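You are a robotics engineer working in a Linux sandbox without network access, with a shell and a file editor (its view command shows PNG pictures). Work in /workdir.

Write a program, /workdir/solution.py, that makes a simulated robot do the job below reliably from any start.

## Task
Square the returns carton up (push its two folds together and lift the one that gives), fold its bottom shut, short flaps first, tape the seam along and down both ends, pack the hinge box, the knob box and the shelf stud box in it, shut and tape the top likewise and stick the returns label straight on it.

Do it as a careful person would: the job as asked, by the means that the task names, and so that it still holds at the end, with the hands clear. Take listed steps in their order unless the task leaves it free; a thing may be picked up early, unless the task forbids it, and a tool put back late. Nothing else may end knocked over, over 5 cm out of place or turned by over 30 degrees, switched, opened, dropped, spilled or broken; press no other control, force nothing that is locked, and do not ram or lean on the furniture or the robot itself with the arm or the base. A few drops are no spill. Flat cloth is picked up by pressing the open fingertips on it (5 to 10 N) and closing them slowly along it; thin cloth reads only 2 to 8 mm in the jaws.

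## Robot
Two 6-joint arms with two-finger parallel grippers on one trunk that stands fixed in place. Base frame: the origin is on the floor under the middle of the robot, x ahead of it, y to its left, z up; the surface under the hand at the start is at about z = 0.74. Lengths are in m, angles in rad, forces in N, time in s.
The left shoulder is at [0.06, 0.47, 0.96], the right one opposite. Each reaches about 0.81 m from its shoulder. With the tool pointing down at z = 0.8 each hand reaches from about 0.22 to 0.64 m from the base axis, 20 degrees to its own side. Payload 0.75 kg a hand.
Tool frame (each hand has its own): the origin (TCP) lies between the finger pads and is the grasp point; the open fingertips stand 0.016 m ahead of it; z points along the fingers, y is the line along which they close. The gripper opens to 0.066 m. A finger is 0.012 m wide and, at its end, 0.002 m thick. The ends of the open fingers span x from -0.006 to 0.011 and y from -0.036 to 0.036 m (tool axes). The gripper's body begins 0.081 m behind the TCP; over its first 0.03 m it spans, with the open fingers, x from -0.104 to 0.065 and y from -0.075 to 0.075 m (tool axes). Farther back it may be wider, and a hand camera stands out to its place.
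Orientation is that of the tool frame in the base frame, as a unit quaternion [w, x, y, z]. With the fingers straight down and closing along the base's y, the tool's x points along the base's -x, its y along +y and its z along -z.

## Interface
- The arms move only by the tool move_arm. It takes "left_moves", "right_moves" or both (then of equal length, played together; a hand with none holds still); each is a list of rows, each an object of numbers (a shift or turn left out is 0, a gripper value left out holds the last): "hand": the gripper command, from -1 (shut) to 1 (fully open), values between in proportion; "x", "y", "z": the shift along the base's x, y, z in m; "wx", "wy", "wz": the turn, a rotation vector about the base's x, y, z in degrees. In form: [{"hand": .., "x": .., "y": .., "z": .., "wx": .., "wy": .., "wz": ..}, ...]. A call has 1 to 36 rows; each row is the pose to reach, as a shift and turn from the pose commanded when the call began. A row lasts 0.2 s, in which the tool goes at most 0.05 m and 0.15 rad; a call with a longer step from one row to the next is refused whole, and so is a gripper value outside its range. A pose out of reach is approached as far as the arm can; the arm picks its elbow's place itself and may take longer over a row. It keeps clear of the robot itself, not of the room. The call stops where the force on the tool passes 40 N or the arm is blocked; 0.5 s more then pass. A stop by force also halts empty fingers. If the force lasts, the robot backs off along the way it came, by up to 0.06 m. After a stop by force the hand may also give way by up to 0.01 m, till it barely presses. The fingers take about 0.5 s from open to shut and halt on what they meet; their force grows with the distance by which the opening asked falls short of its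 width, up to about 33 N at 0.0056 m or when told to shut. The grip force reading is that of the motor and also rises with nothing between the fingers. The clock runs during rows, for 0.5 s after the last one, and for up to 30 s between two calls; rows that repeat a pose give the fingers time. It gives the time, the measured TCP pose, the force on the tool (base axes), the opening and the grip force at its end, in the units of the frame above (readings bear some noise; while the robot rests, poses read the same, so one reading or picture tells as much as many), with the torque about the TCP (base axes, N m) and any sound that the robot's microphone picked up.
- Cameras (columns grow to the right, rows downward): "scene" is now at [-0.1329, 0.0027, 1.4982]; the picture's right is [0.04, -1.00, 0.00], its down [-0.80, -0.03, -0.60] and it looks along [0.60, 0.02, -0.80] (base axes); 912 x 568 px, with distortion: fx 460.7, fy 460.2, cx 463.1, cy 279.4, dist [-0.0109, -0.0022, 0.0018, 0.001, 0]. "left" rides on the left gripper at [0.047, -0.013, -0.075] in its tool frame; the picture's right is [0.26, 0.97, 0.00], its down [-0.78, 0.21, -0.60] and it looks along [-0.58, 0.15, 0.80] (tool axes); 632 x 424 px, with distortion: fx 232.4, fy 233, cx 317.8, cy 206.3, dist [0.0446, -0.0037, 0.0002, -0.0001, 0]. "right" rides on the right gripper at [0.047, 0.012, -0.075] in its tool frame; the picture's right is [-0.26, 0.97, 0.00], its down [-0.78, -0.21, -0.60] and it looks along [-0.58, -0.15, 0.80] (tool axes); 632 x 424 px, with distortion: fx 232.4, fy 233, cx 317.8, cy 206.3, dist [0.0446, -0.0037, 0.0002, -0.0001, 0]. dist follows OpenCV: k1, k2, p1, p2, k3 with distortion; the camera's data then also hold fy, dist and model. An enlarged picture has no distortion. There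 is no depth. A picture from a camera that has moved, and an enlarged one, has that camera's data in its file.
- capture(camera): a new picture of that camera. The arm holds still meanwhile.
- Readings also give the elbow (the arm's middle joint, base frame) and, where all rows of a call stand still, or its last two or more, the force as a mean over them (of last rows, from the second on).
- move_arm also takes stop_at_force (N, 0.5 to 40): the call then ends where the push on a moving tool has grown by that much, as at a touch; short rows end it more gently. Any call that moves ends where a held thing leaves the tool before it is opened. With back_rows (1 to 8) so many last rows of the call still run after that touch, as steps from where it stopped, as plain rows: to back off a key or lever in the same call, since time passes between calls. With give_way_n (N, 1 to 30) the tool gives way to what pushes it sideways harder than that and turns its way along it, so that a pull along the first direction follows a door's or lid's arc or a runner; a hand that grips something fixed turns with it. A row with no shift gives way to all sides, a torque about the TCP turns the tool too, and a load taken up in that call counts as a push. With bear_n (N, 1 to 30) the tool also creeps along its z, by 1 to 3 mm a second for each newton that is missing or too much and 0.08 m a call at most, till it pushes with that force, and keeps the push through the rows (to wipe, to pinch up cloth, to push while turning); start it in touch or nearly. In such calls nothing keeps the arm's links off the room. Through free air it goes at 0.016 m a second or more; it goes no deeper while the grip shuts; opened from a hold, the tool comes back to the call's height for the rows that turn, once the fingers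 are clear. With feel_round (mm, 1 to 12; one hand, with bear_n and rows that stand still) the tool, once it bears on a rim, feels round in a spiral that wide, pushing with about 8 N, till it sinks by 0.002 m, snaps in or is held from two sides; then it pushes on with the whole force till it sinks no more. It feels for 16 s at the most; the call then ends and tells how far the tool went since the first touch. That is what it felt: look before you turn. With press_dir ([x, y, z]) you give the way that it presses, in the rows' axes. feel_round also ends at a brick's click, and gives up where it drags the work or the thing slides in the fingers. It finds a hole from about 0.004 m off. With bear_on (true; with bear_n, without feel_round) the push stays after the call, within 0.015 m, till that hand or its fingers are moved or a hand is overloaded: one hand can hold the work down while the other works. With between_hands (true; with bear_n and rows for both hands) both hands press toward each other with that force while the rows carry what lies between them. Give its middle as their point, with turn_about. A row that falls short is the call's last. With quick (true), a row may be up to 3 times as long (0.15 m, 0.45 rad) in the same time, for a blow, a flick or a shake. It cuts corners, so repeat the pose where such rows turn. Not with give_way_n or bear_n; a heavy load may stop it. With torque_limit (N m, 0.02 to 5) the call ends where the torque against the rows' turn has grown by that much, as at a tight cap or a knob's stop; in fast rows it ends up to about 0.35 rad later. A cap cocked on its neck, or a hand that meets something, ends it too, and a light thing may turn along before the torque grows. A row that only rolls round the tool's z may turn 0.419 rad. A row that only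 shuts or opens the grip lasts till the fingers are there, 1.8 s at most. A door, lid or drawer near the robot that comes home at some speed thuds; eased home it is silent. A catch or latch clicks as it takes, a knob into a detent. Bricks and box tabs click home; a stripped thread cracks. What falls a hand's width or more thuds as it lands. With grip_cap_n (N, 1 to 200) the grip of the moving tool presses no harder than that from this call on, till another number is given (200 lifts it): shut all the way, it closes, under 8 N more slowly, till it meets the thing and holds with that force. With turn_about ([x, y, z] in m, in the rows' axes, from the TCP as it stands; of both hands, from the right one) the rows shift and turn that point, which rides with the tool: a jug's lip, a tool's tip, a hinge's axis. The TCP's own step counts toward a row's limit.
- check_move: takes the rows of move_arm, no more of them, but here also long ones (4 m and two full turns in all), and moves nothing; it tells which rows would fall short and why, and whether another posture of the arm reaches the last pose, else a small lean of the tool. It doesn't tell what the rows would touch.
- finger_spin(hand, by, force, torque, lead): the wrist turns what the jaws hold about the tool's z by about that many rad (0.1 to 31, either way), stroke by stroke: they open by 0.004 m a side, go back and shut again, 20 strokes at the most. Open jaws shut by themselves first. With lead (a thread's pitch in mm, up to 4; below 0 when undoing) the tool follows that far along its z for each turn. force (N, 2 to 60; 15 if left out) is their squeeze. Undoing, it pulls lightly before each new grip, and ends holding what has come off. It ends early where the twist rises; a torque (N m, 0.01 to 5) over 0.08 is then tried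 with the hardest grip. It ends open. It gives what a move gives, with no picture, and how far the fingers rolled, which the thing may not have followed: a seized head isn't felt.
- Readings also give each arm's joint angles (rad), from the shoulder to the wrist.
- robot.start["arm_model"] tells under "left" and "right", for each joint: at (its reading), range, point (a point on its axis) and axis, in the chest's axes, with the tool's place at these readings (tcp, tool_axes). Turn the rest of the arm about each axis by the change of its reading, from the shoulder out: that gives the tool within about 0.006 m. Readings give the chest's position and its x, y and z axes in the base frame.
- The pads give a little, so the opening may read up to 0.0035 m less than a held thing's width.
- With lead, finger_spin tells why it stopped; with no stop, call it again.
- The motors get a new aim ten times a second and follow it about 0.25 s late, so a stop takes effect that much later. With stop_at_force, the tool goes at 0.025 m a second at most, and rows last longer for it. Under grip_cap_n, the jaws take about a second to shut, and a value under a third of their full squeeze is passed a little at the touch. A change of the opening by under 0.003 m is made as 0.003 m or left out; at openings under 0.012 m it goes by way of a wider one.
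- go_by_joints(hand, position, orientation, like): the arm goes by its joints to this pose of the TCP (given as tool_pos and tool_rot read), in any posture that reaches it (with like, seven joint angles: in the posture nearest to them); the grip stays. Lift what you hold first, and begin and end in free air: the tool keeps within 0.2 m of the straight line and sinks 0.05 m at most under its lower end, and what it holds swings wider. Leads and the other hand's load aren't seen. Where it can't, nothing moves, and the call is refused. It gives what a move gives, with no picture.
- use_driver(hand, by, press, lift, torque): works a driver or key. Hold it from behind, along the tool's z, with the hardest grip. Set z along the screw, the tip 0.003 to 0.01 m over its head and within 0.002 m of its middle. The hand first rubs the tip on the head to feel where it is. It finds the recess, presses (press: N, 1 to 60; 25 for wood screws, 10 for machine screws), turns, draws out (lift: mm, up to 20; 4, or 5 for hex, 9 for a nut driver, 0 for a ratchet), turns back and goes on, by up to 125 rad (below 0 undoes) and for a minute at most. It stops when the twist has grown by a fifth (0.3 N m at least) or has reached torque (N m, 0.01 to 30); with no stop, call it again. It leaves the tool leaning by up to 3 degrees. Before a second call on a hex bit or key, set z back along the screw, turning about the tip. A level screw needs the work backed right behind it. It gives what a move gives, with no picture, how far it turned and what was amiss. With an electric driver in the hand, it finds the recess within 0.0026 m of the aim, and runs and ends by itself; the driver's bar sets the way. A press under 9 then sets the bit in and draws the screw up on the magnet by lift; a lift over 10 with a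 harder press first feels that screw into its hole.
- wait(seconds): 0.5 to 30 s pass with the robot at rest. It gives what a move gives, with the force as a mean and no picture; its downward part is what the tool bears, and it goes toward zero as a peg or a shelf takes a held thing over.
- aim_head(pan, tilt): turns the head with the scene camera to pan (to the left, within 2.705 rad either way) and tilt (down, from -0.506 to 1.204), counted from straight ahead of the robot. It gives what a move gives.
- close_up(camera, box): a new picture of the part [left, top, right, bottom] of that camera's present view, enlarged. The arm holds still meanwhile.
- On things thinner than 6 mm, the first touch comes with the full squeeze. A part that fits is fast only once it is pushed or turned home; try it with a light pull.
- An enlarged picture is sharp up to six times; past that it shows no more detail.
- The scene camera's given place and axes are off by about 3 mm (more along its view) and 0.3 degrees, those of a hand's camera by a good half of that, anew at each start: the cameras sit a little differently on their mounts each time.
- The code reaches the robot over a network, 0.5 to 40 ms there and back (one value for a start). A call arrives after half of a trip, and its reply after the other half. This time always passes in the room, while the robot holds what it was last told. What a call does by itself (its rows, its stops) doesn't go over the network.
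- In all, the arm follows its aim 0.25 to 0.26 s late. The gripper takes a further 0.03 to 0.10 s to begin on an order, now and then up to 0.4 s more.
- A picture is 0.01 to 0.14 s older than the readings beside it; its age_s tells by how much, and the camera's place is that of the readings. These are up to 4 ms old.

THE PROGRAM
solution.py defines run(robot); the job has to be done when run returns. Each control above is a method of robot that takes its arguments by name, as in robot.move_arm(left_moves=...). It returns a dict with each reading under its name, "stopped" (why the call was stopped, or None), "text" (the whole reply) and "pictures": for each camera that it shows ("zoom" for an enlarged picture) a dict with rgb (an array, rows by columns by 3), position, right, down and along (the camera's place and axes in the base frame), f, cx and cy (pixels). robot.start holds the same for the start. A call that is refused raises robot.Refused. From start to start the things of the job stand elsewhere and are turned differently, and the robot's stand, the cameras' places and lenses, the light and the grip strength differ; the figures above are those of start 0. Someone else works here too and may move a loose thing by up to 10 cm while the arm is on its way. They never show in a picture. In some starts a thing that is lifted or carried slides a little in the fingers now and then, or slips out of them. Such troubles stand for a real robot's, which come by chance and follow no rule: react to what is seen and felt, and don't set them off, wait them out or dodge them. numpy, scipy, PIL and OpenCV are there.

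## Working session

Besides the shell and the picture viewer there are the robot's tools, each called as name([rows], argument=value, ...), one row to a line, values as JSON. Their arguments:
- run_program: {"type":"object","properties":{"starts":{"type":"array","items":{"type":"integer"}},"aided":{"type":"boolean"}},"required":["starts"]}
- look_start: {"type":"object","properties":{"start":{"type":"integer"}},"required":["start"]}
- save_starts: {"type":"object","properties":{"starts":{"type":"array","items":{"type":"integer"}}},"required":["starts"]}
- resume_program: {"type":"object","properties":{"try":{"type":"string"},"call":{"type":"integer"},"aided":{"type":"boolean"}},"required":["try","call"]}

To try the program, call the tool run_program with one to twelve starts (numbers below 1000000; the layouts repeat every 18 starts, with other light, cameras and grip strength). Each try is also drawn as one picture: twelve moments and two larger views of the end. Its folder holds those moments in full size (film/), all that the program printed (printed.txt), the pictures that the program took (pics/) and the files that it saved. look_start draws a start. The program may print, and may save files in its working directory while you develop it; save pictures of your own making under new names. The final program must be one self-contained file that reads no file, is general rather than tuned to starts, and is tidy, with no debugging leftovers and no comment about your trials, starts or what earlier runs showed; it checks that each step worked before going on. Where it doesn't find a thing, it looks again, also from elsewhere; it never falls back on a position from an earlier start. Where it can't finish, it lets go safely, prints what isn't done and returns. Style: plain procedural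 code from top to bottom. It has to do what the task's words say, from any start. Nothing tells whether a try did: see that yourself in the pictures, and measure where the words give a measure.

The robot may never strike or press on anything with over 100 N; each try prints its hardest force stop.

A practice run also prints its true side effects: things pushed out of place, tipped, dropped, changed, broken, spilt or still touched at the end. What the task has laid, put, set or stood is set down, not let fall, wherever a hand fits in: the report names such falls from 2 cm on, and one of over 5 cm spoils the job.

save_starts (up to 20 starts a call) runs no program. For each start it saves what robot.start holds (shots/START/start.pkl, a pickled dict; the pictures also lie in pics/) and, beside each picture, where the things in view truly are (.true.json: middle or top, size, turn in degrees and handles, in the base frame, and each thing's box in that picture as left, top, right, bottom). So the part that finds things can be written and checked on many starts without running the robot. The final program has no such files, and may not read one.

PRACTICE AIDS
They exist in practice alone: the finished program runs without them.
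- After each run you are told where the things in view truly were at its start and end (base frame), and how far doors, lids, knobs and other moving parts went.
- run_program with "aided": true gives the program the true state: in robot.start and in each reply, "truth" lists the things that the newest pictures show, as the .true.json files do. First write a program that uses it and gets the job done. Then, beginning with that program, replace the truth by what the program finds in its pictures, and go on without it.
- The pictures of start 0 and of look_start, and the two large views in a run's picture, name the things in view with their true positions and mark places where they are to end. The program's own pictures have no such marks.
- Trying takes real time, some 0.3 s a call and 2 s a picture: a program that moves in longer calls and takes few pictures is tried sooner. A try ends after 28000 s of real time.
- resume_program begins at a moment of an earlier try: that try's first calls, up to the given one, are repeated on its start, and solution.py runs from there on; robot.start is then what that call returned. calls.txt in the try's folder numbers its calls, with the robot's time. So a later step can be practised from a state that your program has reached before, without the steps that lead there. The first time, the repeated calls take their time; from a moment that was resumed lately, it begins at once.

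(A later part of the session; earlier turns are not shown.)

View /workdir/m.png

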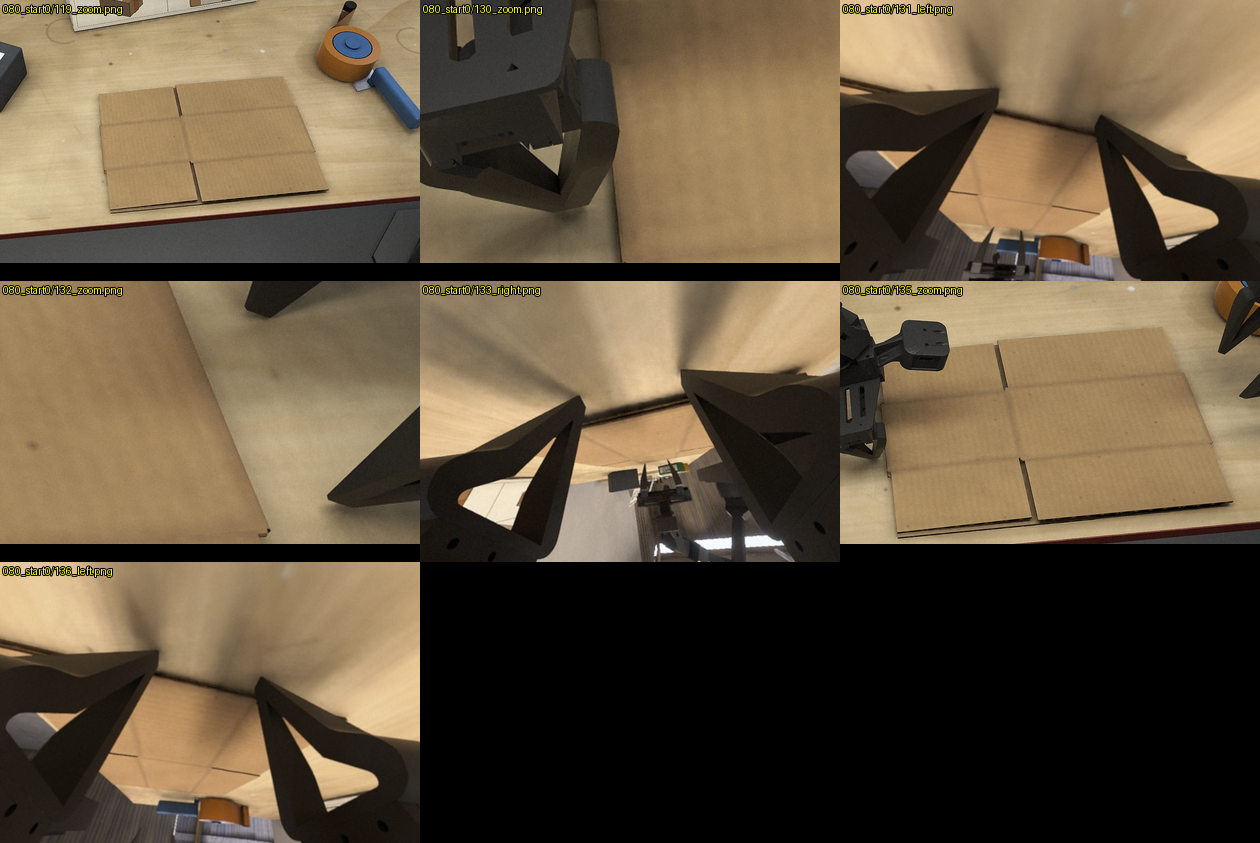

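```bash
cd /workdir && ls src dev tools && wc -l src/*.py && cat src/a_base.py
```

```text
dev:
clib.py
e1.py
e10.py
e11.py
e12.py
e13.py
e14.py
e15.py
e16.py
e17.py
e18.py
e19.py
e2.py
e20.py
e21.py
e22.py
e23.py
e24.py
e25.py
e26.py
e27.py
e28.py
e29.py
e3.py
e30.py
e31.py
e32.py
e33.py
e34.py
e35.py
e36.py
e37.py
e38.py
e39.py
e4.py
e40.py
e41.py
e42.py
e43.py
e44.py
e45.py
e46.py
e5.py
e6.py
e7.py
e8.py
e9.py
g1.py
g2.py
g3.py
g4.py
g5.py
glib.py
harness.py
harness_old.py
kin.py
layouts.pkl
lib0.py
mklay.py
pl1.py
pl2.py
pl3.py
pl4.py
s1.py
t.py
vt1.py
vt2.py
why.py
x1.py

src:
a_base.py
b_vision.py
c_poses.py
d_places.py
e_find.py
f_boxes.py
g_bottom.py
h_tape.py
z_run.py

tools:
grid.py
last.sh
mont.py
names.py
ortho.py
ortho0.py
rect.py
  408 src/a_base.py
  300 src/b_vision.py
  209 src/c_poses.py
  112 src/d_places.py
  113 src/e_find.py
  136 src/f_boxes.py
  198 src/g_bottom.py
   37 src/h_tape.py
   11 src/z_run.py
 1524 total
"""Squares up, packs, tapes and labels a returns carton with two arms.

Lengths are in metres and angles in degrees, joint angles in radians. A pose is
(TCP position, tool axes as columns, gripper command or None). For the carton,
u runs along its seam and n points to the left of u. A step that cannot go on
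raises RuntimeError; run() then lets go and prints what is left undone.
"""
import cv2
import numpy as np
from scipy.optimize import minimize
from scipy.spatial.transform import Rotation

X, Y, Z = np.eye(3)
FLAT = np.array([1.0, 1.0, 0.0])
HANDS = ('left', 'right')
SIDE = {'left': 1, 'right': -1}
TABLE = 0.74

# The arm: upper arm, forearm, wrist to TCP, and the bend in the upper arm.
UPPER, FORE, TOOL, BEND = 0.3059, 0.3, 0.2, 0.1974
REACH = 0.601
TIP = np.array([0.0, 0.0, 0.016])
TIP_EDGE = np.array([0.011, 0.0, 0.016])
GRIPPER = np.array(
    [(x, s * y, z) for s in (1, -1) for x, y, z in (
        (0.03, 0.075, -0.081), (-0.03, 0.075, -0.081), (0.03, 0.075, -0.105), (-0.03, 0.075, -0.105),
        (0.065, 0.025, -0.075), (-0.104, 0.022, -0.081), (-0.12, 0.022, -0.14), (-0.065, 0.022, -0.1),
        (0.04, 0.04, -0.16), (0.04, 0.04, -0.23), (-0.04, 0.04, -0.23))])
FINGERS = np.array(
    [(x, s * y, z) for s in (1, -1) for x, y, z in (
        (0.002, 0.003, 0.016), (0.002, 0.01, -0.02), (0.025, 0.018, -0.055), (-0.025, 0.018, -0.055))])

# The robot, its last readings, the commanded poses and all that has been seen.
S = {}


# ---------------------------------------------------------------- geometry

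def vec(*values):
    return np.array(values, float)


def unit(v):
    return np.asarray(v, float) / np.linalg.norm(v)


def sin(degrees):
    return np.sin(np.radians(degrees))


def cos(degrees):
    return np.cos(np.radians(degrees))


def heading(degrees):
    return vec(cos(degrees), sin(degrees), 0)


def bearing(v):
    return np.degrees(np.arctan2(v[1], v[0]))


def wrap(degrees, period=360):
    return (degrees + period / 2) % period - period / 2


def turn(axis, degrees):
    return Rotation.from_rotvec(unit(axis) * np.radians(degrees)).as_matrix()


def turn_between(a, b):
    """Rotation vector (radians) that takes axes a to axes b."""
    return Rotation.from_matrix(b @ a.T).as_rotvec()


def part_turn(a, b, share):
    return Rotation.from_rotvec(turn_between(a, b) * share).as_matrix() @ a


def at_height(p, z):
    return vec(p[0], p[1], z)


def axes(z, x):
    """Tool axes with the fingers along z and the tool's x as near to x as can be."""
    z = unit(z)
    x = unit(x - z * (x @ z))
    return np.column_stack([x, np.cross(z, x), z])


def leaning(way, lean):
    """Fingers down, tipped by lean toward the level direction way, closing across it."""
    return axes(way * sin(lean) - Z * cos(lean), -way * cos(lean) - Z * sin(lean))


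def tip_at(point, R, grip=None, spot=TIP):
    """The pose that puts a spot of the tool on a point."""
    return point - R @ spot, R, grip


def shifted(pose, by):
    return pose[0] + by, pose[1], pose[2]


def gripping(pose, grip):
    return pose[0], pose[1], grip


def jaws(width):
    """Gripper command for an opening."""
    return float(np.clip(width / 0.033 - 1, -1, 1))


# ------------------------------------------------- kinematics and clearance

def shoulder(hand):
    return vec(0.06, 0.47 * SIDE[hand], 0.96)


def joints(hand, P, R):
    """Azimuth, the slopes of upper arm and forearm and the three wrist angles; and the wrist's distance."""
    wrist = P - TOOL * R[..., 2] - shoulder(hand)
    reach = np.linalg.norm(wrist, axis=-1)
    d = np.clip(reach, 0.05, UPPER + FORE - 1e-4)
    azimuth = np.arctan2(wrist[..., 1], wrist[..., 0])
    slope = np.arctan2(np.hypot(wrist[..., 0], wrist[..., 1]), wrist[..., 2])
    upper = slope - np.arccos((UPPER ** 2 + d * d - FORE ** 2) / (2 * UPPER * d))
    fore = slope + np.arccos((FORE ** 2 + d * d - UPPER ** 2) / (2 * FORE * d))
    base = Rotation.from_euler('ZY', np.stack([azimuth, fore], -1).reshape(-1, 2)).as_matrix()
    M = np.swapaxes(base.reshape(azimuth.shape + (3, 3)), -1, -2) @ R
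    return np.stack([azimuth, upper, fore, np.arctan2(M[..., 1, 2], M[..., 0, 2]),
                     np.arccos(np.clip(M[..., 2, 2], -1, 1)), np.arctan2(M[..., 2, 1], -M[..., 2, 0])], -1), reach


def tool_poses(hand, q):
    R = (Rotation.from_euler('ZY', q[:, [0, 2]]) * Rotation.from_euler('ZYZ', q[:, 3:])).as_matrix()
    out = UPPER * np.sin(q[:, 1]) + FORE * np.sin(q[:, 2])
    up = UPPER * np.cos(q[:, 1]) + FORE * np.cos(q[:, 2])
    return shoulder(hand) + np.stack([out * np.cos(q[:, 0]), out * np.sin(q[:, 0]), up], -1) + TOOL * R[..., 2], R


def block(centre, yaw, length, width, top):
    """An obstacle that stands on the table."""
    return vec(centre[0], centre[1], yaw, length / 2, width / 2, top)


def distance(points, blocks):
    """Distance of each point from the nearest block, below zero inside."""
    nearest = np.full(points.shape[:-1], 1.0)
    for x, y, yaw, a, b, top in blocks:
        dx, dy = points[..., 0] - x, points[..., 1] - y
        gaps = np.stack([np.abs(dx * cos(yaw) + dy * sin(yaw)) - a,
                         np.abs(dy * cos(yaw) - dx * sin(yaw)) - b, points[..., 2] - top])
        nearest = np.minimum(nearest, np.sqrt((np.maximum(gaps, 0) ** 2).sum(0)) + np.minimum(gaps.max(0), 0))
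    return nearest


def clearance(points, blocks, shifts):
    """Least distance of the points from the blocks, up to 0.04, for each level shift of them all."""
    least = np.full(len(shifts), 0.04)
    for one in blocks:
        low = points[points[:, 2] < one[5] + 0.04]
        if len(low) and len(shifts):
            least = np.minimum(least, distance(low + shifts[:, None], [one]).min(1))
    return least


def obstacles(*but):
    return [b for name, blocks in S['blocks'].items() if name not in but for b in blocks]


def hand_points(poses, load=()):
    """Points on the gripper, and on what it holds, for each pose."""
    clouds = []
    for p, R, grip in poses:
        fingers = FINGERS + np.sign(FINGERS) * Y * 0.0165 * (1 + (1 if grip is None else grip))
        clouds.append(p + np.vstack([GRIPPER, fingers, np.reshape(load, (-1, 3))]) @ R.T)
    return np.array(clouds)


def ease(hand, poses, blocks=(), shifts=np.zeros((1, 3)), load=()):
    """Least margin of the poses to the arm's limits and to the blocks, for each shift of them all."""
    P = np.array([pose[0] for pose in poses]) + shifts[:, None]
    q, reach = joints(hand, P, np.array([pose[1] for pose in poses]))
    margin = np.min([REACH - reach, reach - 0.2, 0.15 * (3.0 - np.abs(q[..., 3])),
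                     0.15 * (3.0 - np.abs(q[..., 5])), 0.15 * (2.17 - q[..., 4]), 0.15 * (q[..., 4] - 0.15),
                     0.15 * (1.21 + BEND - q[..., 1])], axis=(0, 2))
    hopeful = margin > -0.02
    points = hand_points(poses, load).reshape(-1, 3)
    margin[hopeful] = np.minimum(margin[hopeful], clearance(points, blocks, shifts[hopeful]))
    return margin


def easiest(hand, ways, blocks):
    """The margin of the way, a list of poses, that suits the arm best, and its number; earlier ones go first."""
    margins = [min(ease(hand, way, blocks)[0], 0.02) for way in ways]
    return max(margins), int(np.argmax(margins))


# ------------------------------------------------------------------ motion

def call(control, **arguments):
    robot = S['robot']
    try:
        reply = getattr(robot, control)(**arguments)
    except robot.Refused as refusal:
        raise RuntimeError('the robot refused %s: %s' % (control, refusal))
    if 'left_tool_pos' in reply:
        S['reading'] = reply
    return reply


def measured(hand):
    w, x, y, z = S['reading'][hand + '_tool_rot']
    return vec(*S['reading'][hand + '_tool_pos']), Rotation.from_quat([x, y, z, w]).as_matrix(), None


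def opening(hand):
    return S['reading'][hand + '_opening']


def aim(hand, by=(0, 0, 0), grip=None):
    """The pose that the hand was last sent to, without its trim, shifted by some."""
    (p, R), (dp, dR) = S['command'][hand], S['trim'][hand]
    return p - dp + by, dR.T @ R, grip


def lag(hand):
    """How far the working point, the TCP or the tape gun's roller, is held back from its command."""
    spot = roller_in_hand() if S['busy'][hand] == 'tape gun' else np.zeros(3)
    (p, R), (at, has, _) = S['command'][hand], measured(hand)
    return p - at + (R - has) @ spot


def within_reach(hand, p, R):
    wrist = p - TOOL * R[:, 2] - shoulder(hand)
    return p - wrist * max(1 - REACH / np.linalg.norm(wrist), 0)


def take_stock(hands, fell_short):
    """After a stop the command is the measured pose; after a row that fell short it has to be set so."""
    for hand in hands:
        S['command'][hand], S['trim'][hand] = measured(hand)[:2], (np.zeros(3), np.eye(3))
        if fell_short:
            try:
                call('go_by_joints', hand=hand, position=list(S['reading'][hand + '_tool_pos']),
                     orientation=list(S['reading'][hand + '_tool_rot']), like=list(S['reading'][hand + '_joint angles']))
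            except RuntimeError as refusal:
                print(refusal)


def move(left=None, right=None, speed=0.2, spin=40, **options):
    """Takes the hands through their poses in straight lines, in step. False if the robot stopped short."""
    ways = {hand: way if isinstance(way, list) else [way] for hand, way in zip(HANDS, (left, right)) if way}
    rows = {hand: [] for hand in ways}
    last = {hand: S['command'][hand] for hand in ways}
    for i in range(max(map(len, ways.values()))):
        goals = {}
        for hand, way in ways.items():
            p, R, grip = way[min(i, len(way) - 1)]
            R = S['trim'][hand][1] @ R
            goals[hand] = within_reach(hand, p + S['trim'][hand][0], R), R, grip
        steps = max(1, int(np.ceil(5 * max(
            max(np.linalg.norm(p - last[hand][0]) / speed,
                np.degrees(np.linalg.norm(turn_between(last[hand][1], R))) / spin)
            for hand, (p, R, _) in goals.items()) - 1e-6)))
        for hand, (p, R, grip) in goals.items():
            p0, R0 = last[hand]
            rows[hand] += [(p0 + (p - p0) * k / steps, part_turn(R0, R, k / steps), grip) for k in range(1, steps + 1)]
            last[hand] = p, R
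    for first in range(0, max(map(len, rows.values())), 36):
        arguments = {}
        for hand in ways:
            p0, R0 = S['command'][hand]
            arguments[hand + '_moves'] = [
                dict(zip(('x', 'y', 'z', 'wx', 'wy', 'wz'), np.r_[p - p0, np.degrees(turn_between(R0, R))].tolist()),
                     **({} if grip is None else {'hand': float(grip)}))
                for p, R, grip in rows[hand][first:first + 36]]
        reply = call('move_arm', **arguments, **options)
        if reply['stopped'] or 'short by' in reply['text']:
            take_stock(HANDS if reply['stopped'] else ways, not reply['stopped'])
            return False
        for hand in ways:
            S['command'][hand] = rows[hand][first:first + 36][-1][:2]
    return True


def move_both(pairs, **options):
    return move([pair[0] for pair in pairs], [pair[1] for pair in pairs], **options)


def nudge(hands, by, **options):
    return move(**{hand: aim(hand, by) for hand in hands}, **options)


def grip(hands, command, force=200):
    return move(**{hand: [aim(hand, grip=command)] * 5 for hand in hands}, grip_cap_n=force)


def retrim(hand, dp, dR=np.eye(3)):
    """Adds to the offset that the hand's later poses get, and gives the pose to send it to anew."""
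    goal = aim(hand)
    S['trim'][hand] = S['trim'][hand][0] + dp, dR @ S['trim'][hand][1]
    return goal


def settle(hands):
    """Trims the command until the soft arm reads where it was sent."""
    for _ in range(2):
        goals = {}
        for hand in hands:
            (p, R, _), (at, has, _) = aim(hand), measured(hand)
            if np.linalg.norm(p - at) > 0.003 or np.linalg.norm(turn_between(has, R)) > 0.03:
                goals[hand] = retrim(hand, np.clip(p - at, -0.035, 0.035), R @ has.T)
        if not goals:
            return
        move(**goals)


def posture(hand, pose, bent_back=False):
    """Joint angles for a pose, with the wrist bent the usual way or back."""
    q = joints(hand, *pose[:2])[0]
    return np.r_[q[:3], q[3] - np.pi * np.sign(q[3]), -q[4], q[5] - np.pi * np.sign(q[5])] if bent_back else q


def swing(hand, a, b):
    """Poses, a row apart, from one posture to another with all joints turning evenly."""
    P, R = tool_poses(hand, np.linspace(a, b, 101))
    turns = Rotation.from_matrix(R[1:] @ np.swapaxes(R[:-1], 1, 2)).magnitude()
    rows = np.cumsum(np.r_[0, np.maximum(np.linalg.norm(np.diff(P, axis=0), axis=1) / 0.045, turns / 0.14)])
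    shares = np.interp(np.linspace(0, rows[-1], int(rows[-1]) + 2)[1:], rows, np.linspace(0, 1, 101))
    return [(p, R, None) for p, R in zip(*tool_poses(hand, a + np.outer(shares, b - a)))]


def raised(hand, pose, by):
    """The pose lifted, and drawn in toward the shoulder as far as the reach demands."""
    wrist = pose[0] + Z * by - TOOL * pose[1][:, 2] - shoulder(hand)
    excess = np.hypot(*wrist[:2]) - np.sqrt(max((REACH - 0.005) ** 2 - wrist[2] ** 2, 0.04))
    return shifted(pose, Z * by - unit(wrist * FLAT) * max(excess, 0)) if by else pose


def route(hand, goal):
    """A way to the goal over all obstacles: back and up as far as needed, across and down."""
    start, load, bent_back = aim(hand), S['load'][hand], S['reading'][hand + '_joint angles'][5] < 0
    blocks = obstacles() + [block(X, 0, 4, 4, TABLE)]
    room = lambda poses: distance(hand_points(poses, load), blocks).min(1)
    lifts = ((0, 0), (0.05, 0), (0.04, 0.04), (0.1, 0), (0.1, 0.04), (0.17, 0), (0.16, 0.04), (0.25, 0))
    best = None
    for ends in sorted(((a, b) for a in lifts for b in lifts), key=np.sum):
        over = [raised(hand, shifted(pose, -back * pose[1][:, 2]), up) for pose, (up, back) in zip((start, goal), ends)]
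        stations = [posture(hand, start, bent_back), posture(hand, over[0], bent_back),
                    posture(hand, over[1]), posture(hand, goal)]
        way = [pose for a, b in zip(stations, stations[1:]) if (a != b).any() for pose in swing(hand, a, b)] + [goal]
        places = np.array([pose[0] for pose in way])
        wanted = [room([pose])[0] - 0.004 + 0.25 * np.linalg.norm((places - pose[0]) * FLAT, axis=1) for pose in (start, goal)]
        spare = min((room(way) - np.minimum(np.minimum(*wanted), 0.035)).min(), ease(hand, over)[0] + 0.02)
        if best is None or spare > best[0] + 0.002:
            best = spare, way
        if spare >= 0:
            break
    return [gripping(pose, goal[2]) for pose in best[1]]


def travel(left=None, right=None, exact=True):
    """Brings the hands to poses in free air."""
    goals = {hand: goal for hand, goal in zip(HANDS, (left, right)) if goal}
    for hand in goals:
        S['trim'][hand] = Z * (GUN_SAG if S['busy'][hand] == 'tape gun' else 0), np.eye(3)
    if not move(**{hand: route(hand, goal) for hand, goal in goals.items()}, speed=0.24, spin=42):
        raise RuntimeError('an arm was stopped on its way')
    if exact:
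        settle(goals)


def rest_pose(hand):
    out = heading(35 * SIDE[hand])
    return at_height(shoulder(hand) + out * 0.27, 1.03), leaning(out, 0), 1


def stand_clear(hands=HANDS):
    travel(**{hand: rest_pose(hand) for hand in hands}, exact=False)


def press(hands, way, depth, most=0.07):
    """Advances the hands from free air until each is held back by depth. False if one meets nothing."""
    nudge(hands, way * 0.008, speed=0.05)
    free = {hand: lag(hand) @ way for hand in hands}
    for _ in range(int(most / 0.006)):
        steps = {}
        for hand in hands:
            held = lag(hand) @ way - free[hand]
            if held < depth - 0.002:
                steps[hand] = aim(hand, way * (depth - held if held > 0.003 else max(depth, 0.006)))
                most -= (steps[hand][0] - aim(hand)[0]) @ way / len(hands)
        if not steps:
            return True
        if most < 0 or not move(**steps, speed=0.05):
            break
    return False


def start_up(robot):
    S.update(robot=robot, reading=robot.start, load={hand: () for hand in HANDS},
             busy={hand: None for hand in HANDS})
    S['command'] = {hand: measured(hand)[:2] for hand in HANDS}
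    S['trim'] = {hand: (np.zeros(3), np.eye(3)) for hand in HANDS}
    S['blocks'] = {'robot': [block((-0.1, 0), 0, 0.57, 1.4, 0.83)]
                   + [block(shoulder(hand), 0, 0.14, 0.14, 1.0) for hand in HANDS]}
```

```bash
cd /workdir && cat src/b_vision.py src/c_poses.py
```

```text
# -------------------------------------------------------------- the things

BOXES = {'hinge box': ('green', 0.1, 0.052, 0.038), 'knob box': ('yellow', 0.08, 0.045, 0.038),
         'shelf stud box': ('red', 0.065, 0.042, 0.028)}
LABEL_LONG, LABEL_WIDE, LABEL_HEIGHT = 0.114, 0.076, TABLE + 0.075

# The carton: half its outer length and width, its flaps, and the height of its middle either way up.
HALF_LONG, HALF_WIDE, FLAP = 0.1135, 0.0785, 0.075
BOTTOM_UP, UPRIGHT = TABLE + 0.126, TABLE + 0.052

# The tape gun in its own axes: toward the nose, toward the top of the roll, along the roll's axle.
ROLLER, ROLL, GUN_GRIP = vec(0.1415, -0.0505, 0), vec(0.036, 0.0085, 0), vec(-0.046, -0.0175, 0)
GUN_HALF, GUN_SAG = 0.029, 0.015
NOSE = ROLLER + vec(0, -0.01, -GUN_HALF)


def cuboid(centre, R, size):
    return centre + (vec(*np.ndindex(2, 2, 2)) - 0.5) * size @ R.T


def drum(centre, radius, length):
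    return np.array([centre + heading(a) * radius + Z * length * s for a in range(0, 360, 24) for s in (-0.5, 0.5)])


def gun_parts():
    return {'roll': drum(ROLL, 0.054, 0.05), 'roller': drum(ROLLER, 0.012, 2 * GUN_HALF),
            'hub': drum(ROLL, 0.037, 0), 'handle': cuboid(vec(-0.0915, -0.0175, 0), np.eye(3), vec(0.123, 0.018, 0.034))}


def panels(middle, u, e, t, flaps, far_flaps):
    """Walls and flaps of the carton: its long walls run along u, its short ones along e and its tube along t.

    The flaps at the end that t points to, and those at the other, are bent inward by these angles,
    in the order: long at -e, long at +e, short at -u, short at +u.
    """
    walls = [(-e * HALF_WIDE, u * HALF_LONG), (e * HALF_WIDE, u * HALF_LONG),
             (-u * HALF_LONG, e * HALF_WIDE), (u * HALF_LONG, e * HALF_WIDE)]
    parts = []
    for i, (out, along) in enumerate(walls):
        inward = unit(along * (out @ along) / (along @ along) - out)
        parts.append([middle + out + along * a + t * b for a in (-1, 1) for b in (-0.05, 0.05)])
        for end, angle in ((t, flaps[i]), (-t, far_flaps[i])):
            reach = (end * cos(angle) + inward * sin(angle)) * FLAP
            parts.append([middle + out + end * 0.05 + along * a + reach * b for a in (-0.97, 0.97) for b in (0, 1)])
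    return np.array(parts)


def lying_panels(x, y, yaw, skew):
    """The carton on its front wall, with (x, y) under its middle."""
    u = heading(yaw)
    e = u * cos(skew) + Z * sin(skew)
    return panels(vec(x, y, TABLE + 0.004 + 0.075 * e[2]), u, e, heading(yaw + 90), [0] * 4, [0] * 4)


def standing_panels(z, x, y, yaw, skew, *flaps):
    return panels(vec(x, y, z), heading(yaw), heading(yaw + skew), Z, flaps, [0 if z == BOTTOM_UP else 90] * 4)


# ------------------------------------------------------------------ seeing

def project(picture, points):
    d = np.asarray(points) - picture['position']
    depth = np.maximum(d @ picture['along'], 0.01)
    x, y = d @ picture['right'] / depth, d @ picture['down'] / depth
    if 'dist' in picture:
        r2 = np.minimum(x * x + y * y, 4)
        bulge = 1 + picture['dist'][0] * r2 + picture['dist'][1] * r2 * r2
        x, y = x * bulge, y * bulge
    return np.stack([picture['cx'] + picture['f'] * x, picture['cy'] + picture['f'] * y], -1)


def on_level(picture, pixel, z):
    """Where a pixel's ray meets the height z, lens distortion aside."""
    ray = (picture['along'] + picture['right'] * (pixel[0] - picture['cx']) / picture['f']
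           + picture['down'] * (pixel[1] - picture['cy']) / picture['f'])
    return picture['position'] + ray * (z - picture['position'][2]) / min(ray[2], -0.01)


def sample(picture, layer, points):
    where = project(picture, points).astype(np.float32)
    return cv2.remap(layer.astype(np.float32), where[..., 0], where[..., 1], cv2.INTER_LINEAR)


def log_colour(picture):
    return np.log(cv2.GaussianBlur(picture['rgb'].astype(np.float32), (0, 0), 0.9) + 4)


def wood_colour(picture, points):
    """The middling colour of the brighter half of these points of the table."""
    seen = sample(picture, log_colour(picture), points).reshape(-1, 3)
    seen = seen[(seen[:, 0] > seen[:, 2]) & (seen.min(1) > 2)]
    if len(seen) < 50:
        raise RuntimeError('the table is not in view')
    return np.median(seen[seen.mean(1) >= np.median(seen.mean(1))], axis=0)


def sort_colours(picture, wood):
    """Adds masks of the colours, judged against the table's wood so that the light does not matter."""
    r, g, b = np.moveaxis(log_colour(picture) - wood, -1, 0)
    red, yellow = r - g, g - b
    picture.update(
        green=(red < -0.3) & (yellow > -0.2), yellow=(yellow > 0.35) & (yellow - 2.6 * red > 0.1),
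        red=(red > 0.36) & (yellow < 0.3), blue=(red < -0.3) & (yellow < -0.42),
        orange=(red > 0.17) & (yellow > 0.27) & (yellow - 2.6 * red < 0.1),
        card=(red > 0.05) & (red < 0.42) & (yellow > -0.03), wood=(np.abs(red) <= 0.05) & (np.abs(yellow) < 0.11),
        white=(yellow < -0.11) & (red > -0.3) & (g > -0.25), dark=(yellow < -0.1) & (red > -0.3) & (g < -0.55))
    return picture


def look(camera='scene'):
    picture = dict(call('capture', camera=camera)['pictures'][camera])
    for key in ('position', 'right', 'down', 'along'):
        picture[key] = np.asarray(picture[key], float)
    S[camera + ' view'] = picture
    if camera == 'scene':
        grid = np.stack(np.meshgrid(np.arange(0.34, 0.6, 0.005), np.arange(-0.6, 0.38, 0.005), TABLE), -1)[:, :, 0]
        if 'wood' not in S:
            S['wood'] = wood_colour(picture, grid)
        return sort_colours(picture, S['wood'])
    grid = np.stack(np.meshgrid(*[np.linspace(-0.15, 0.15, 40)] * 2, 0), -1)[:, :, 0]
    return sort_colours(picture, wood_colour(picture, at_height(measured(camera)[0], TABLE) + grid))


def look_close(point, size):
    """An enlarged view from the head of a region that is about size high."""
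    view = S['scene view']
    height, width = view['rgb'].shape[:2]
    half = min(view['f'] * size / 2 / ((point - view['position']) @ view['along']), height / 2 - 1)
    half = vec(half * width / height, half)
    centre = np.clip(project(view, point), half, vec(width, height) - half)
    picture = dict(call('close_up', camera='scene', box=np.r_[centre - half, centre + half].astype(int).tolist())
                   ['pictures']['zoom'])
    for key in ('position', 'right', 'down', 'along'):
        picture[key] = np.asarray(picture[key], float)
    picture.update(rgb=cv2.resize(picture['rgb'], None, fx=0.5, fy=0.5, interpolation=cv2.INTER_AREA),
                   f=picture['f'] / 2, cx=picture['cx'] / 2 - 0.25, cy=picture['cy'] / 2 - 0.25)
    return sort_colours(picture, S['wood'])


def morph(mask, operation, size):
    return cv2.morphologyEx(mask.astype(np.uint8), operation, np.ones((size, size), np.uint8)) > 0


def patches(mask, most=4):
    """The largest connected parts of a mask."""
    count, labels, stats, _ = cv2.connectedComponentsWithStats(mask.astype(np.uint8))
    return [labels == i + 1 for i in np.argsort(-stats[1:, cv2.CC_STAT_AREA])[:most]
            if stats[i + 1, cv2.CC_STAT_AREA] >= 30]


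def hull(mask):
    outline = cv2.convexHull(cv2.findNonZero(mask.astype(np.uint8)))
    return cv2.fillConvexPoly(np.zeros(mask.shape, np.uint8), outline, 1) > 0


def middle_of(mask):
    return np.argwhere(mask).mean(0)[::-1]


def draw(picture, parts):
    """The silhouette of convex parts, each given by its corners."""
    canvas = np.zeros(picture['rgb'].shape[:2], np.uint8)
    for corners in (project(picture, parts) * 16).astype(np.int32):
        cv2.fillConvexPoly(canvas, cv2.convexHull(corners), 1, cv2.LINE_8, 4)
    return canvas


def fit(picture, layers, guesses, steps, stiffness=0.0):
    """Fits shapes to masks. A layer is (mask, pixels that tell nothing, parts as a function of the values).

    Gives the best values and how well shapes and masks then overlap, from 0 to 1. A value that strays by its
    step from the first guess costs its stiffness, as a share of the masks' area.
    """
    weights = [np.where(mask, 1, np.where(hidden, 0, -1)).astype(np.float32) for mask, hidden, _ in layers]
    area = max(sum(mask.sum() for mask, _, _ in layers), 1)
    steps, first = vec(*steps), vec(*guesses[0])

    def cost(values):
        cover = 0
        for weight, (_, _, parts) in zip(weights, layers):
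            canvas = draw(picture, parts(*values))
            x, y, w, h = cv2.boundingRect(canvas)
            cover += np.sum(weight[y:y + h, x:x + w] * canvas[y:y + h, x:x + w])
        return np.sum(stiffness * ((values - first) / steps) ** 2) - cover / area

    values = min((vec(*guess) for guess in guesses), key=cost)
    for scale in (1, -0.5, 0.25):
        simplex = np.vstack([values, values + np.diag(steps * scale)])
        values = minimize(cost, values, method='Nelder-Mead',
                          options=dict(initial_simplex=simplex, maxfev=40 * len(values), fatol=2e-4, xatol=1e3)).x
    drawn = [draw(picture, parts(*values)) > 0 for _, _, parts in layers]
    both = sum((shape & mask).sum() for shape, (mask, _, _) in zip(drawn, layers))
    either = sum((shape & ~hidden | mask).sum() for shape, (mask, hidden, _) in zip(drawn, layers))
    return values, both / max(either, 1)


def on_table(point):
    return S['near edge'] - 0.04 < point[0] < 0.9 and -0.95 < point[1] < S['left edge'] + 0.02


def find_cuboid(picture, candidates, hidden, size, z):
    """Middle and yaw of the level cuboid that fits one of the masks; None if none fits."""
    parts = lambda x, y, yaw: [cuboid(vec(x, y, z), turn(Z, yaw), size)]
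    for mask in map(hull, candidates):
        x, y, _ = on_level(picture, middle_of(mask), z)
        if on_table((x, y)) and 0.45 < mask.sum() / max(draw(picture, parts(x, y, 45)).sum(), 1) < 1.6:
            values, match = fit(picture, [(mask, hidden, parts)],
                                [(x, y, yaw) for yaw in range(-90, 90, 12)], (0.005, 0.005, 8))
            if match > 0.7:
                return vec(values[0], values[1], z), wrap(values[2], 180)


def box_masks(picture, name):
    """Patches of a box's colour, joined across the white panels on it."""
    gap = int(picture['f'] * 0.012 / (picture['position'][2] - TABLE)) | 1
    return patches(morph(picture[BOXES[name][0]], cv2.MORPH_CLOSE, gap), 8)


def find_box(picture, name):
    size = vec(*BOXES[name][1:])
    return find_cuboid(picture, box_masks(picture, name), picture['dark'], size, TABLE + size[2] / 2)


def label_masks(picture):
    """White patches that dark surrounds."""
    around = morph(picture['dark'], cv2.MORPH_DILATE, 7)
    return [mask for mask in patches(morph(picture['white'], cv2.MORPH_OPEN, 4), 16)
            if np.mean(around[morph(hull(mask), cv2.MORPH_GRADIENT, 3)]) > 0.6]


def find_label(picture):
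    """The label on its feeder: its middle, and the heading from its free end to the other."""
    return find_cuboid(picture, label_masks(picture), False, vec(LABEL_LONG, LABEL_WIDE, 0), LABEL_HEIGHT)


def lying_gun(x, y, yaw, face):
    """Middle and axes of the gun on the table; face is 1 with the roll to the left of the handle, else -1."""
    return vec(x, y, TABLE + GUN_HALF), turn(Z, yaw) @ np.diag([1, face, face])


def find_gun(picture):
    """The tape gun lying on one of its sides, as (x, y, yaw, face), from its blue hub and handle."""
    parts, best = gun_parts(), (0.7, None)
    blue = [(hull(mask), on_level(picture, middle_of(mask), TABLE + 0.045))
            for mask in patches(morph(picture['blue'], cv2.MORPH_OPEN, 3), 8)]
    blue = [found for found in blue if on_table(found[1] + X * 0.05)][:3]
    for (hub, front), (handle, back), face in ((a, b, face) for a in blue for b in blue for face in (1, -1)):
        if 0.08 < np.linalg.norm(front - back) < 0.17:
            def placed(part, lift):
                return lambda x, y, yaw: [vec(x, y, TABLE + lift) + parts[part] @ lying_gun(x, y, yaw, face)[1].T]
            yaw = bearing(front - back) - 11.5 * face
            x, y, _ = front - lying_gun(0, 0, yaw, face)[1] @ ROLL
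            values, match = fit(picture, [(hub, False, placed('hub', 0.054)),
                                          (handle, picture['dark'], placed('handle', GUN_HALF))],
                                [(x, y, yaw)], (0.005, 0.005, 3))
            best = max(best, (match, (*values, face)), key=lambda found: found[0])
    return best[1]


def find_table(picture):
    """The table's near and left edges, and the leaflet that stands on it as blocks."""
    xs, ys = np.arange(0.2, 1.1, 0.005), np.arange(-0.95, 0.8, 0.005)
    grid = np.stack(np.meshgrid(xs, ys, TABLE, indexing='ij'), -1)[:, :, 0]
    wood = patches(morph(sample(picture, picture['wood'] | picture['card'], grid) > 0.5, cv2.MORPH_OPEN, 5), 1)
    if not wood:
        return None
    rows, columns = wood[0].any(1), wood[0].any(0)
    near = np.median(xs[wood[0].argmax(0)][columns])
    left = np.median(ys[::-1][wood[0][:, ::-1].argmax(1)][rows])
    paper = (sample(picture, picture['white'], grid) > 0.5) & morph(hull(wood[0]), cv2.MORPH_ERODE, 5)
    blocks = []
    for sheet in patches(morph(paper, cv2.MORPH_CLOSE, 3), 1):
        sheet = hull(sheet)
        across = np.flatnonzero(sheet.any(0))
        if len(across) > 50:
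            inner = across[len(across) // 4:-len(across) // 4]
            slope, x0 = np.polyfit(ys[inner], xs[sheet.argmax(0)[inner]], 1)
            foot = ys[across][xs[sheet.argmax(0)[across]] < x0 + slope * ys[across] + 0.03]
            yaw = -np.degrees(np.arctan(slope))
            middle = vec(x0 + slope * foot.mean(), foot.mean(), 0)
            blocks = [block(middle + heading(yaw) * (0.1 + back), yaw, 0.2, np.ptp(foot) + 0.02, TABLE + top)
                      for back, top in ((0, 0.06), (0.02, 0.13), (0.045, 0.2), (0.07, 0.27))]
    return near, left, blocks


def find_carton(picture, parts, guess, steps, stiffness=0.0):
    """Fits the carton to the card in view; the first values are x, y and yaw."""
    card = patches(morph(picture['card'], cv2.MORPH_OPEN, 3), 6)
    near = morph(draw(picture, parts(*guess)), cv2.MORPH_DILATE, 9)
    card = [mask for i, mask in enumerate(card) if i == 0 or near[mask].mean() > 0.7]
    if not card:
        return vec(*guess), 0
    card = np.any(card, axis=0)
    shift = on_level(picture, middle_of(card), 0.83) - on_level(picture, middle_of(near), 0.83) if near.any() else 0 * X
    guesses = [guess] + [(guess[0] + shift[0] * k, guess[1] + shift[1] * k, guess[2] + yaw, *guess[3:])
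                         for k in (0.5, 1) for yaw in range(-45, 46, 15)]
    beside = picture['wood'] | picture['white'] & ~hull(card)
    return fit(picture, [(card, ~beside, parts)], guesses, steps, stiffness)


# ------------------------------------------------------ poses for the steps
# Each function gives poses, or (left, right) pairs of them, for a carton whose middle is at O and whose seam
# has the heading yaw. The same poses serve to choose the places to work at and to do the work.

def dragging(hand, point, lean):
    """Shut fingertips on a point, leaning out from the shoulder."""
    return tip_at(point, leaning(unit((point - shoulder(hand)) * FLAT), lean), -1, TIP_EDGE)


def on_box(centre, way, lean, above, grip):
    """Fingers astride a box whose length lies along way."""
    return tip_at(at_height(centre, TABLE + 0.015 + above) + way * 0.014, leaning(way, lean), grip)


def at_folds(F, yaw, gap, skew=0):
    """Open fingertips against the two folds of the lying carton, whose walls stand at skew."""
    u, share = heading(yaw), max(skew - 25, 0) / 65
    return (tip_at(F - u * (0.185 + gap), leaning(u, 45 + 5 * share), 1),
            tip_at(F + u * (0.035 + gap + 0.15 * cos(skew)) + Z * 0.15 * sin(skew), leaning(-u, 30 + 25 * share), 1))


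def on_flap(hinge, yaw, rise, grip):
    """Pinches a flap that points from its hinge toward the robot, risen by some degrees."""
    along = Z * sin(rise) - heading(yaw + 90) * cos(rise)
    return hinge + along * 0.055, axes(-along, heading(yaw)), grip


def upper_hinge(F, yaw, skew):
    """Where the upper bottom flap of the lying tube is hinged."""
    return F + heading(yaw) * (0.15 * cos(skew) - 0.075) - heading(yaw + 90) * 0.05 + Z * (0.004 + 0.15 * sin(skew))


def standing_up(O, skew):
    """Carries the upper bottom flap of the lying tube up and over, so that it comes to stand around O."""
    height = 0.15 * sin(skew)
    feet = at_height(O, TABLE) - X * height / 2 - Y * 0.04 * cos(skew)
    radius, last = np.hypot(0.175, height), np.degrees(np.arctan2(0.175, -height))
    return [on_flap(feet + (Z * sin(a) - X * cos(a)) * radius, -90, rise, -1)
            for a, rise in zip(np.linspace(75, last, 5), np.linspace(75, 88, 5))]


def short_flap_pinch(O, yaw, skew, lean, grip, bends=(0, 0)):
    """Fingers astride both short flaps of the standing tube, which are bent inward by some degrees."""
    u, e = heading(yaw), heading(yaw + skew)
    pair = []
    for s, bend in zip((-1, 1), bends):
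        out = np.cross(e, Z) * s
        along = Z * cos(lean) + out * sin(lean)
        pair.append((O + u * s * 0.1115 - e * 0.015 + Z * 0.048 + (Z * cos(bend) - out * sin(bend)) * 0.055,
                     turn(np.cross(e, along), 22) @ axes(-along, -e), grip))
    return pair


def folding(O, way, half, angle, radius, lean):
    """Open fingers on the backs of two facing flaps that stand at an angle; way runs from the left to the right one."""
    spot = vec(-0.006 + 0.017 * np.clip((angle - 30) / 50, 0, 1), 0, 0.016)
    return [tip_at(O + Z * 0.05 - inward * half + (inward * sin(angle) + Z * cos(angle)) * radius
                   + (Z * sin(angle) - inward * cos(angle)) * 0.0035, leaning(inward, lean), 1, spot)
            for inward in (way, -way)]


def short_bottom_folds(O, yaw):
    return [folding(O - Z * 0.002, heading(yaw), 0.11, *stage) for stage in (
        (-25, 0.062, 38), (15, 0.062, 38), (35, 0.06, 38), (55, 0.055, 38), (75, 0.05, 38), (110, 0.042, 38),
        (135, 0.04, 34), (172, 0.042, 18))]


def long_bottom_folds(O, yaw):
    return [folding(O, heading(yaw - 90), 0.075, angle, radius, 45 + angle / 10) for angle, radius in (
        (-40, 0.064), (0, 0.064), (20, 0.062), (35, 0.06), (50, 0.056), (65, 0.052), (80, 0.048), (95, 0.045),
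        (105, 0.045))]


def turning(O, yaw, normal, gap, shut=True):
    """Shut fingertips on two facing walls; normal is the heading that the left one of them faces.

    The hands lie flatter and lower on a carton that is not shut, to keep off its standing flaps.
    """
    half = HALF_LONG if abs(wrap(normal - yaw, 180)) < 45 else HALF_WIDE
    lean, swerve, height = (38, 42, 0.03) if shut else (58, 28, -0.005)
    spot, middle = heading(normal) * (half + gap), O + Z * height
    way = heading(normal + np.clip(90 - normal, -swerve, swerve))
    return tip_at(middle + spot, leaning(-way, lean), -1), tip_at(middle - spot, leaning(way, lean), -1)


def turning_round(O, shut=True):
    """The ends of the strokes that turn the carton all the way round."""
    return [turning(O, normal - side, normal, 0.02, shut) for normal in (44, 136) for side in (0, 90)]


def lid(O):
    """The middle of the carton's shut upper face."""
    return O + Z * 0.055


def on_lid(O, yaw, along, across, above, hand, grip):
    """Fingertips on the shut long flaps, reaching in from the hand's side."""
    n = heading(yaw + 90)
    return tip_at(lid(O) + heading(yaw) * along + n * across + Z * above, leaning(-n * SIDE[hand], 58), grip, TIP_EDGE)


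def holding_seam(O, yaw, above):
    """The left fingers lie across the near half of the seam and keep both long flaps down."""
    return on_lid(O, yaw, -0.065, -0.022, above, 'left', 0)


def gun_axes(yaw, tilt):
    nose = heading(yaw) * cos(tilt) - Z * sin(tilt)
    top = heading(yaw) * sin(tilt) + Z * cos(tilt)
    return np.column_stack([nose, top, np.cross(nose, top)])


def gun_in_hand():
    """The gun's middle and axes in the right tool's frame."""
    return S.get('gun in hand', (vec(-0.044, 0.0175, -0.007), np.diag([-1.0, 1, -1])))


def roller_in_hand():
    offset, in_hand = gun_in_hand()
    return offset + in_hand @ ROLLER


def gun_load():
    offset, in_hand = gun_in_hand()
    return offset + np.vstack([gun_parts()['roll'][::3], gun_parts()['roller'][::5]]) @ in_hand.T


def holding_gun(point, R, spot=ROLLER):
    """The right hand's pose that gives the gun the axes R and puts a spot of it on a point."""
    offset, in_hand = gun_in_hand()
    return tip_at(point, R @ in_hand.T, -1, offset + in_hand @ spot)


def rolling_up(gun, swerve):
    """From the gun on its side, the right hand rolls it upright on its nose, and lifts it."""
    middle, R = lying_gun(*gun)
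    nose, upright = middle + R @ NOSE, gun_axes(swerve, 40)
    return ([holding_gun(nose + Z * 0.005 * min(share * 10, 1), part_turn(R, upright, share), NOSE)
             for share in np.linspace(0, 0.7, 8)] + [holding_gun(nose + vec(-0.05, 0, 0.08), upright, NOSE)])


def taping(O, yaw, along, above):
    """The gun, nose down, with its roller's axle this far along the seam and over the lid."""
    return holding_gun(lid(O) + heading(yaw) * along + Z * above, gun_axes(yaw, 87))


def rolling_over(O, yaw, roll, gap, pitch):
    """The left fingertips are the pivot; the open right hand rolls the carton by the other long wall."""
    n, up = heading(yaw + 90), Z * cos(roll) + heading(yaw) * sin(roll)
    R = axes(n * cos(pitch) - up * sin(pitch), -up * cos(pitch) - n * sin(pitch))
    return (tip_at(O + n * (HALF_WIDE + gap), leaning(heading(yaw * 0.5 - 80), 62), -1),
            tip_at(O - n * (HALF_WIDE + gap), R, 1, vec(0.002, 0, 0.016)))


def flipping(start, end, yaw):
    high = at_height(start, 0.937), at_height(end, 0.937)
    return ([rolling_over(start, yaw, 180, 0, -15), rolling_over(high[0], yaw, 180, 0, 0)]
            + [rolling_over(high[0] + (high[1] - high[0]) * k, yaw, 180 - 180 * k, 0, 0) for k in np.linspace(0.1, 1, 10)]
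            + [rolling_over(end + Z * 0.02, yaw, 0, 0, 25), rolling_over(end, yaw, 0, 0, 27)])


def beside(O, yaw, across, z, lean):
    """Open fingertips at both sides of the seam."""
    n = heading(yaw + 90)
    return [tip_at(at_height(O, z) + n * s * across, leaning(-n * s, lean), 1) for s in (1, -1)]


def spreading(O, yaw):
    return [beside(O, yaw, *stage) for stage in (
        (0.04, 0.95, 42), (0.04, 0.895, 42), (0.09, 0.89, 40), (0.115, 0.87, 35), (0.12, 0.845, 32), (0.117, 0.822, 30))]


def in_carton(O, yaw, along, across, above):
    """The left hand with a box across the open carton, this far above its floor."""
    n = heading(yaw + 90)
    return on_box(O + heading(yaw) * along + n * across, -n, 16, 0.007 + above, None)


def short_top_folds(O, yaw):
    """Shut fingertips reach in from the sides: the left behind the near flap, the right behind the far one."""
    u = heading(yaw)
    return [[tip_at(O + Z * 0.0475 - inward * 0.11 + (inward * sin(angle) + Z * cos(angle)) * radius
                    + (Z * sin(angle) - inward * cos(angle)) * 0.006, leaning(heading(yaw + way), lean), -1)
             for inward, way in ((u, -65), (-u, 82))] for angle, radius, lean in (
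        (-30, 0.06, 45), (0, 0.06, 45), (20, 0.06, 42), (40, 0.06, 38), (60, 0.06, 35), (80, 0.055, 32),
        (100, 0.05, 28), (120, 0.047, 24), (140, 0.045, 20), (160, 0.045, 20))]


def long_top_folds(O, yaw):
    """From under the spread flaps up and over."""
    return ([beside(O, yaw, *stage) for stage in ((0.175, 0.852, 55), (0.135, 0.86, 55), (0.11, 0.89, 55))]
            + [folding(O + Z * 0.0015, heading(yaw - 90), 0.075, angle, 0.06 if angle < 70 else 0.05, 55)
               for angle in (0, 20, 40, 60, 80, 95, 105)])


def holding_label(point, yaw, pitch, grip):
    """The left hand, closing up and down, with its fingers pitched down along the heading yaw."""
    z = heading(yaw) * cos(pitch) - Z * sin(pitch)
    return point, axes(z, heading(yaw + 90)), grip


def label_spot(O, yaw):
    return lid(O) + heading(yaw + 90) * 0.03


def dabbing(point, yaw):
    return tip_at(point, leaning(heading(yaw + 90), 30), -1, TIP_EDGE)
```

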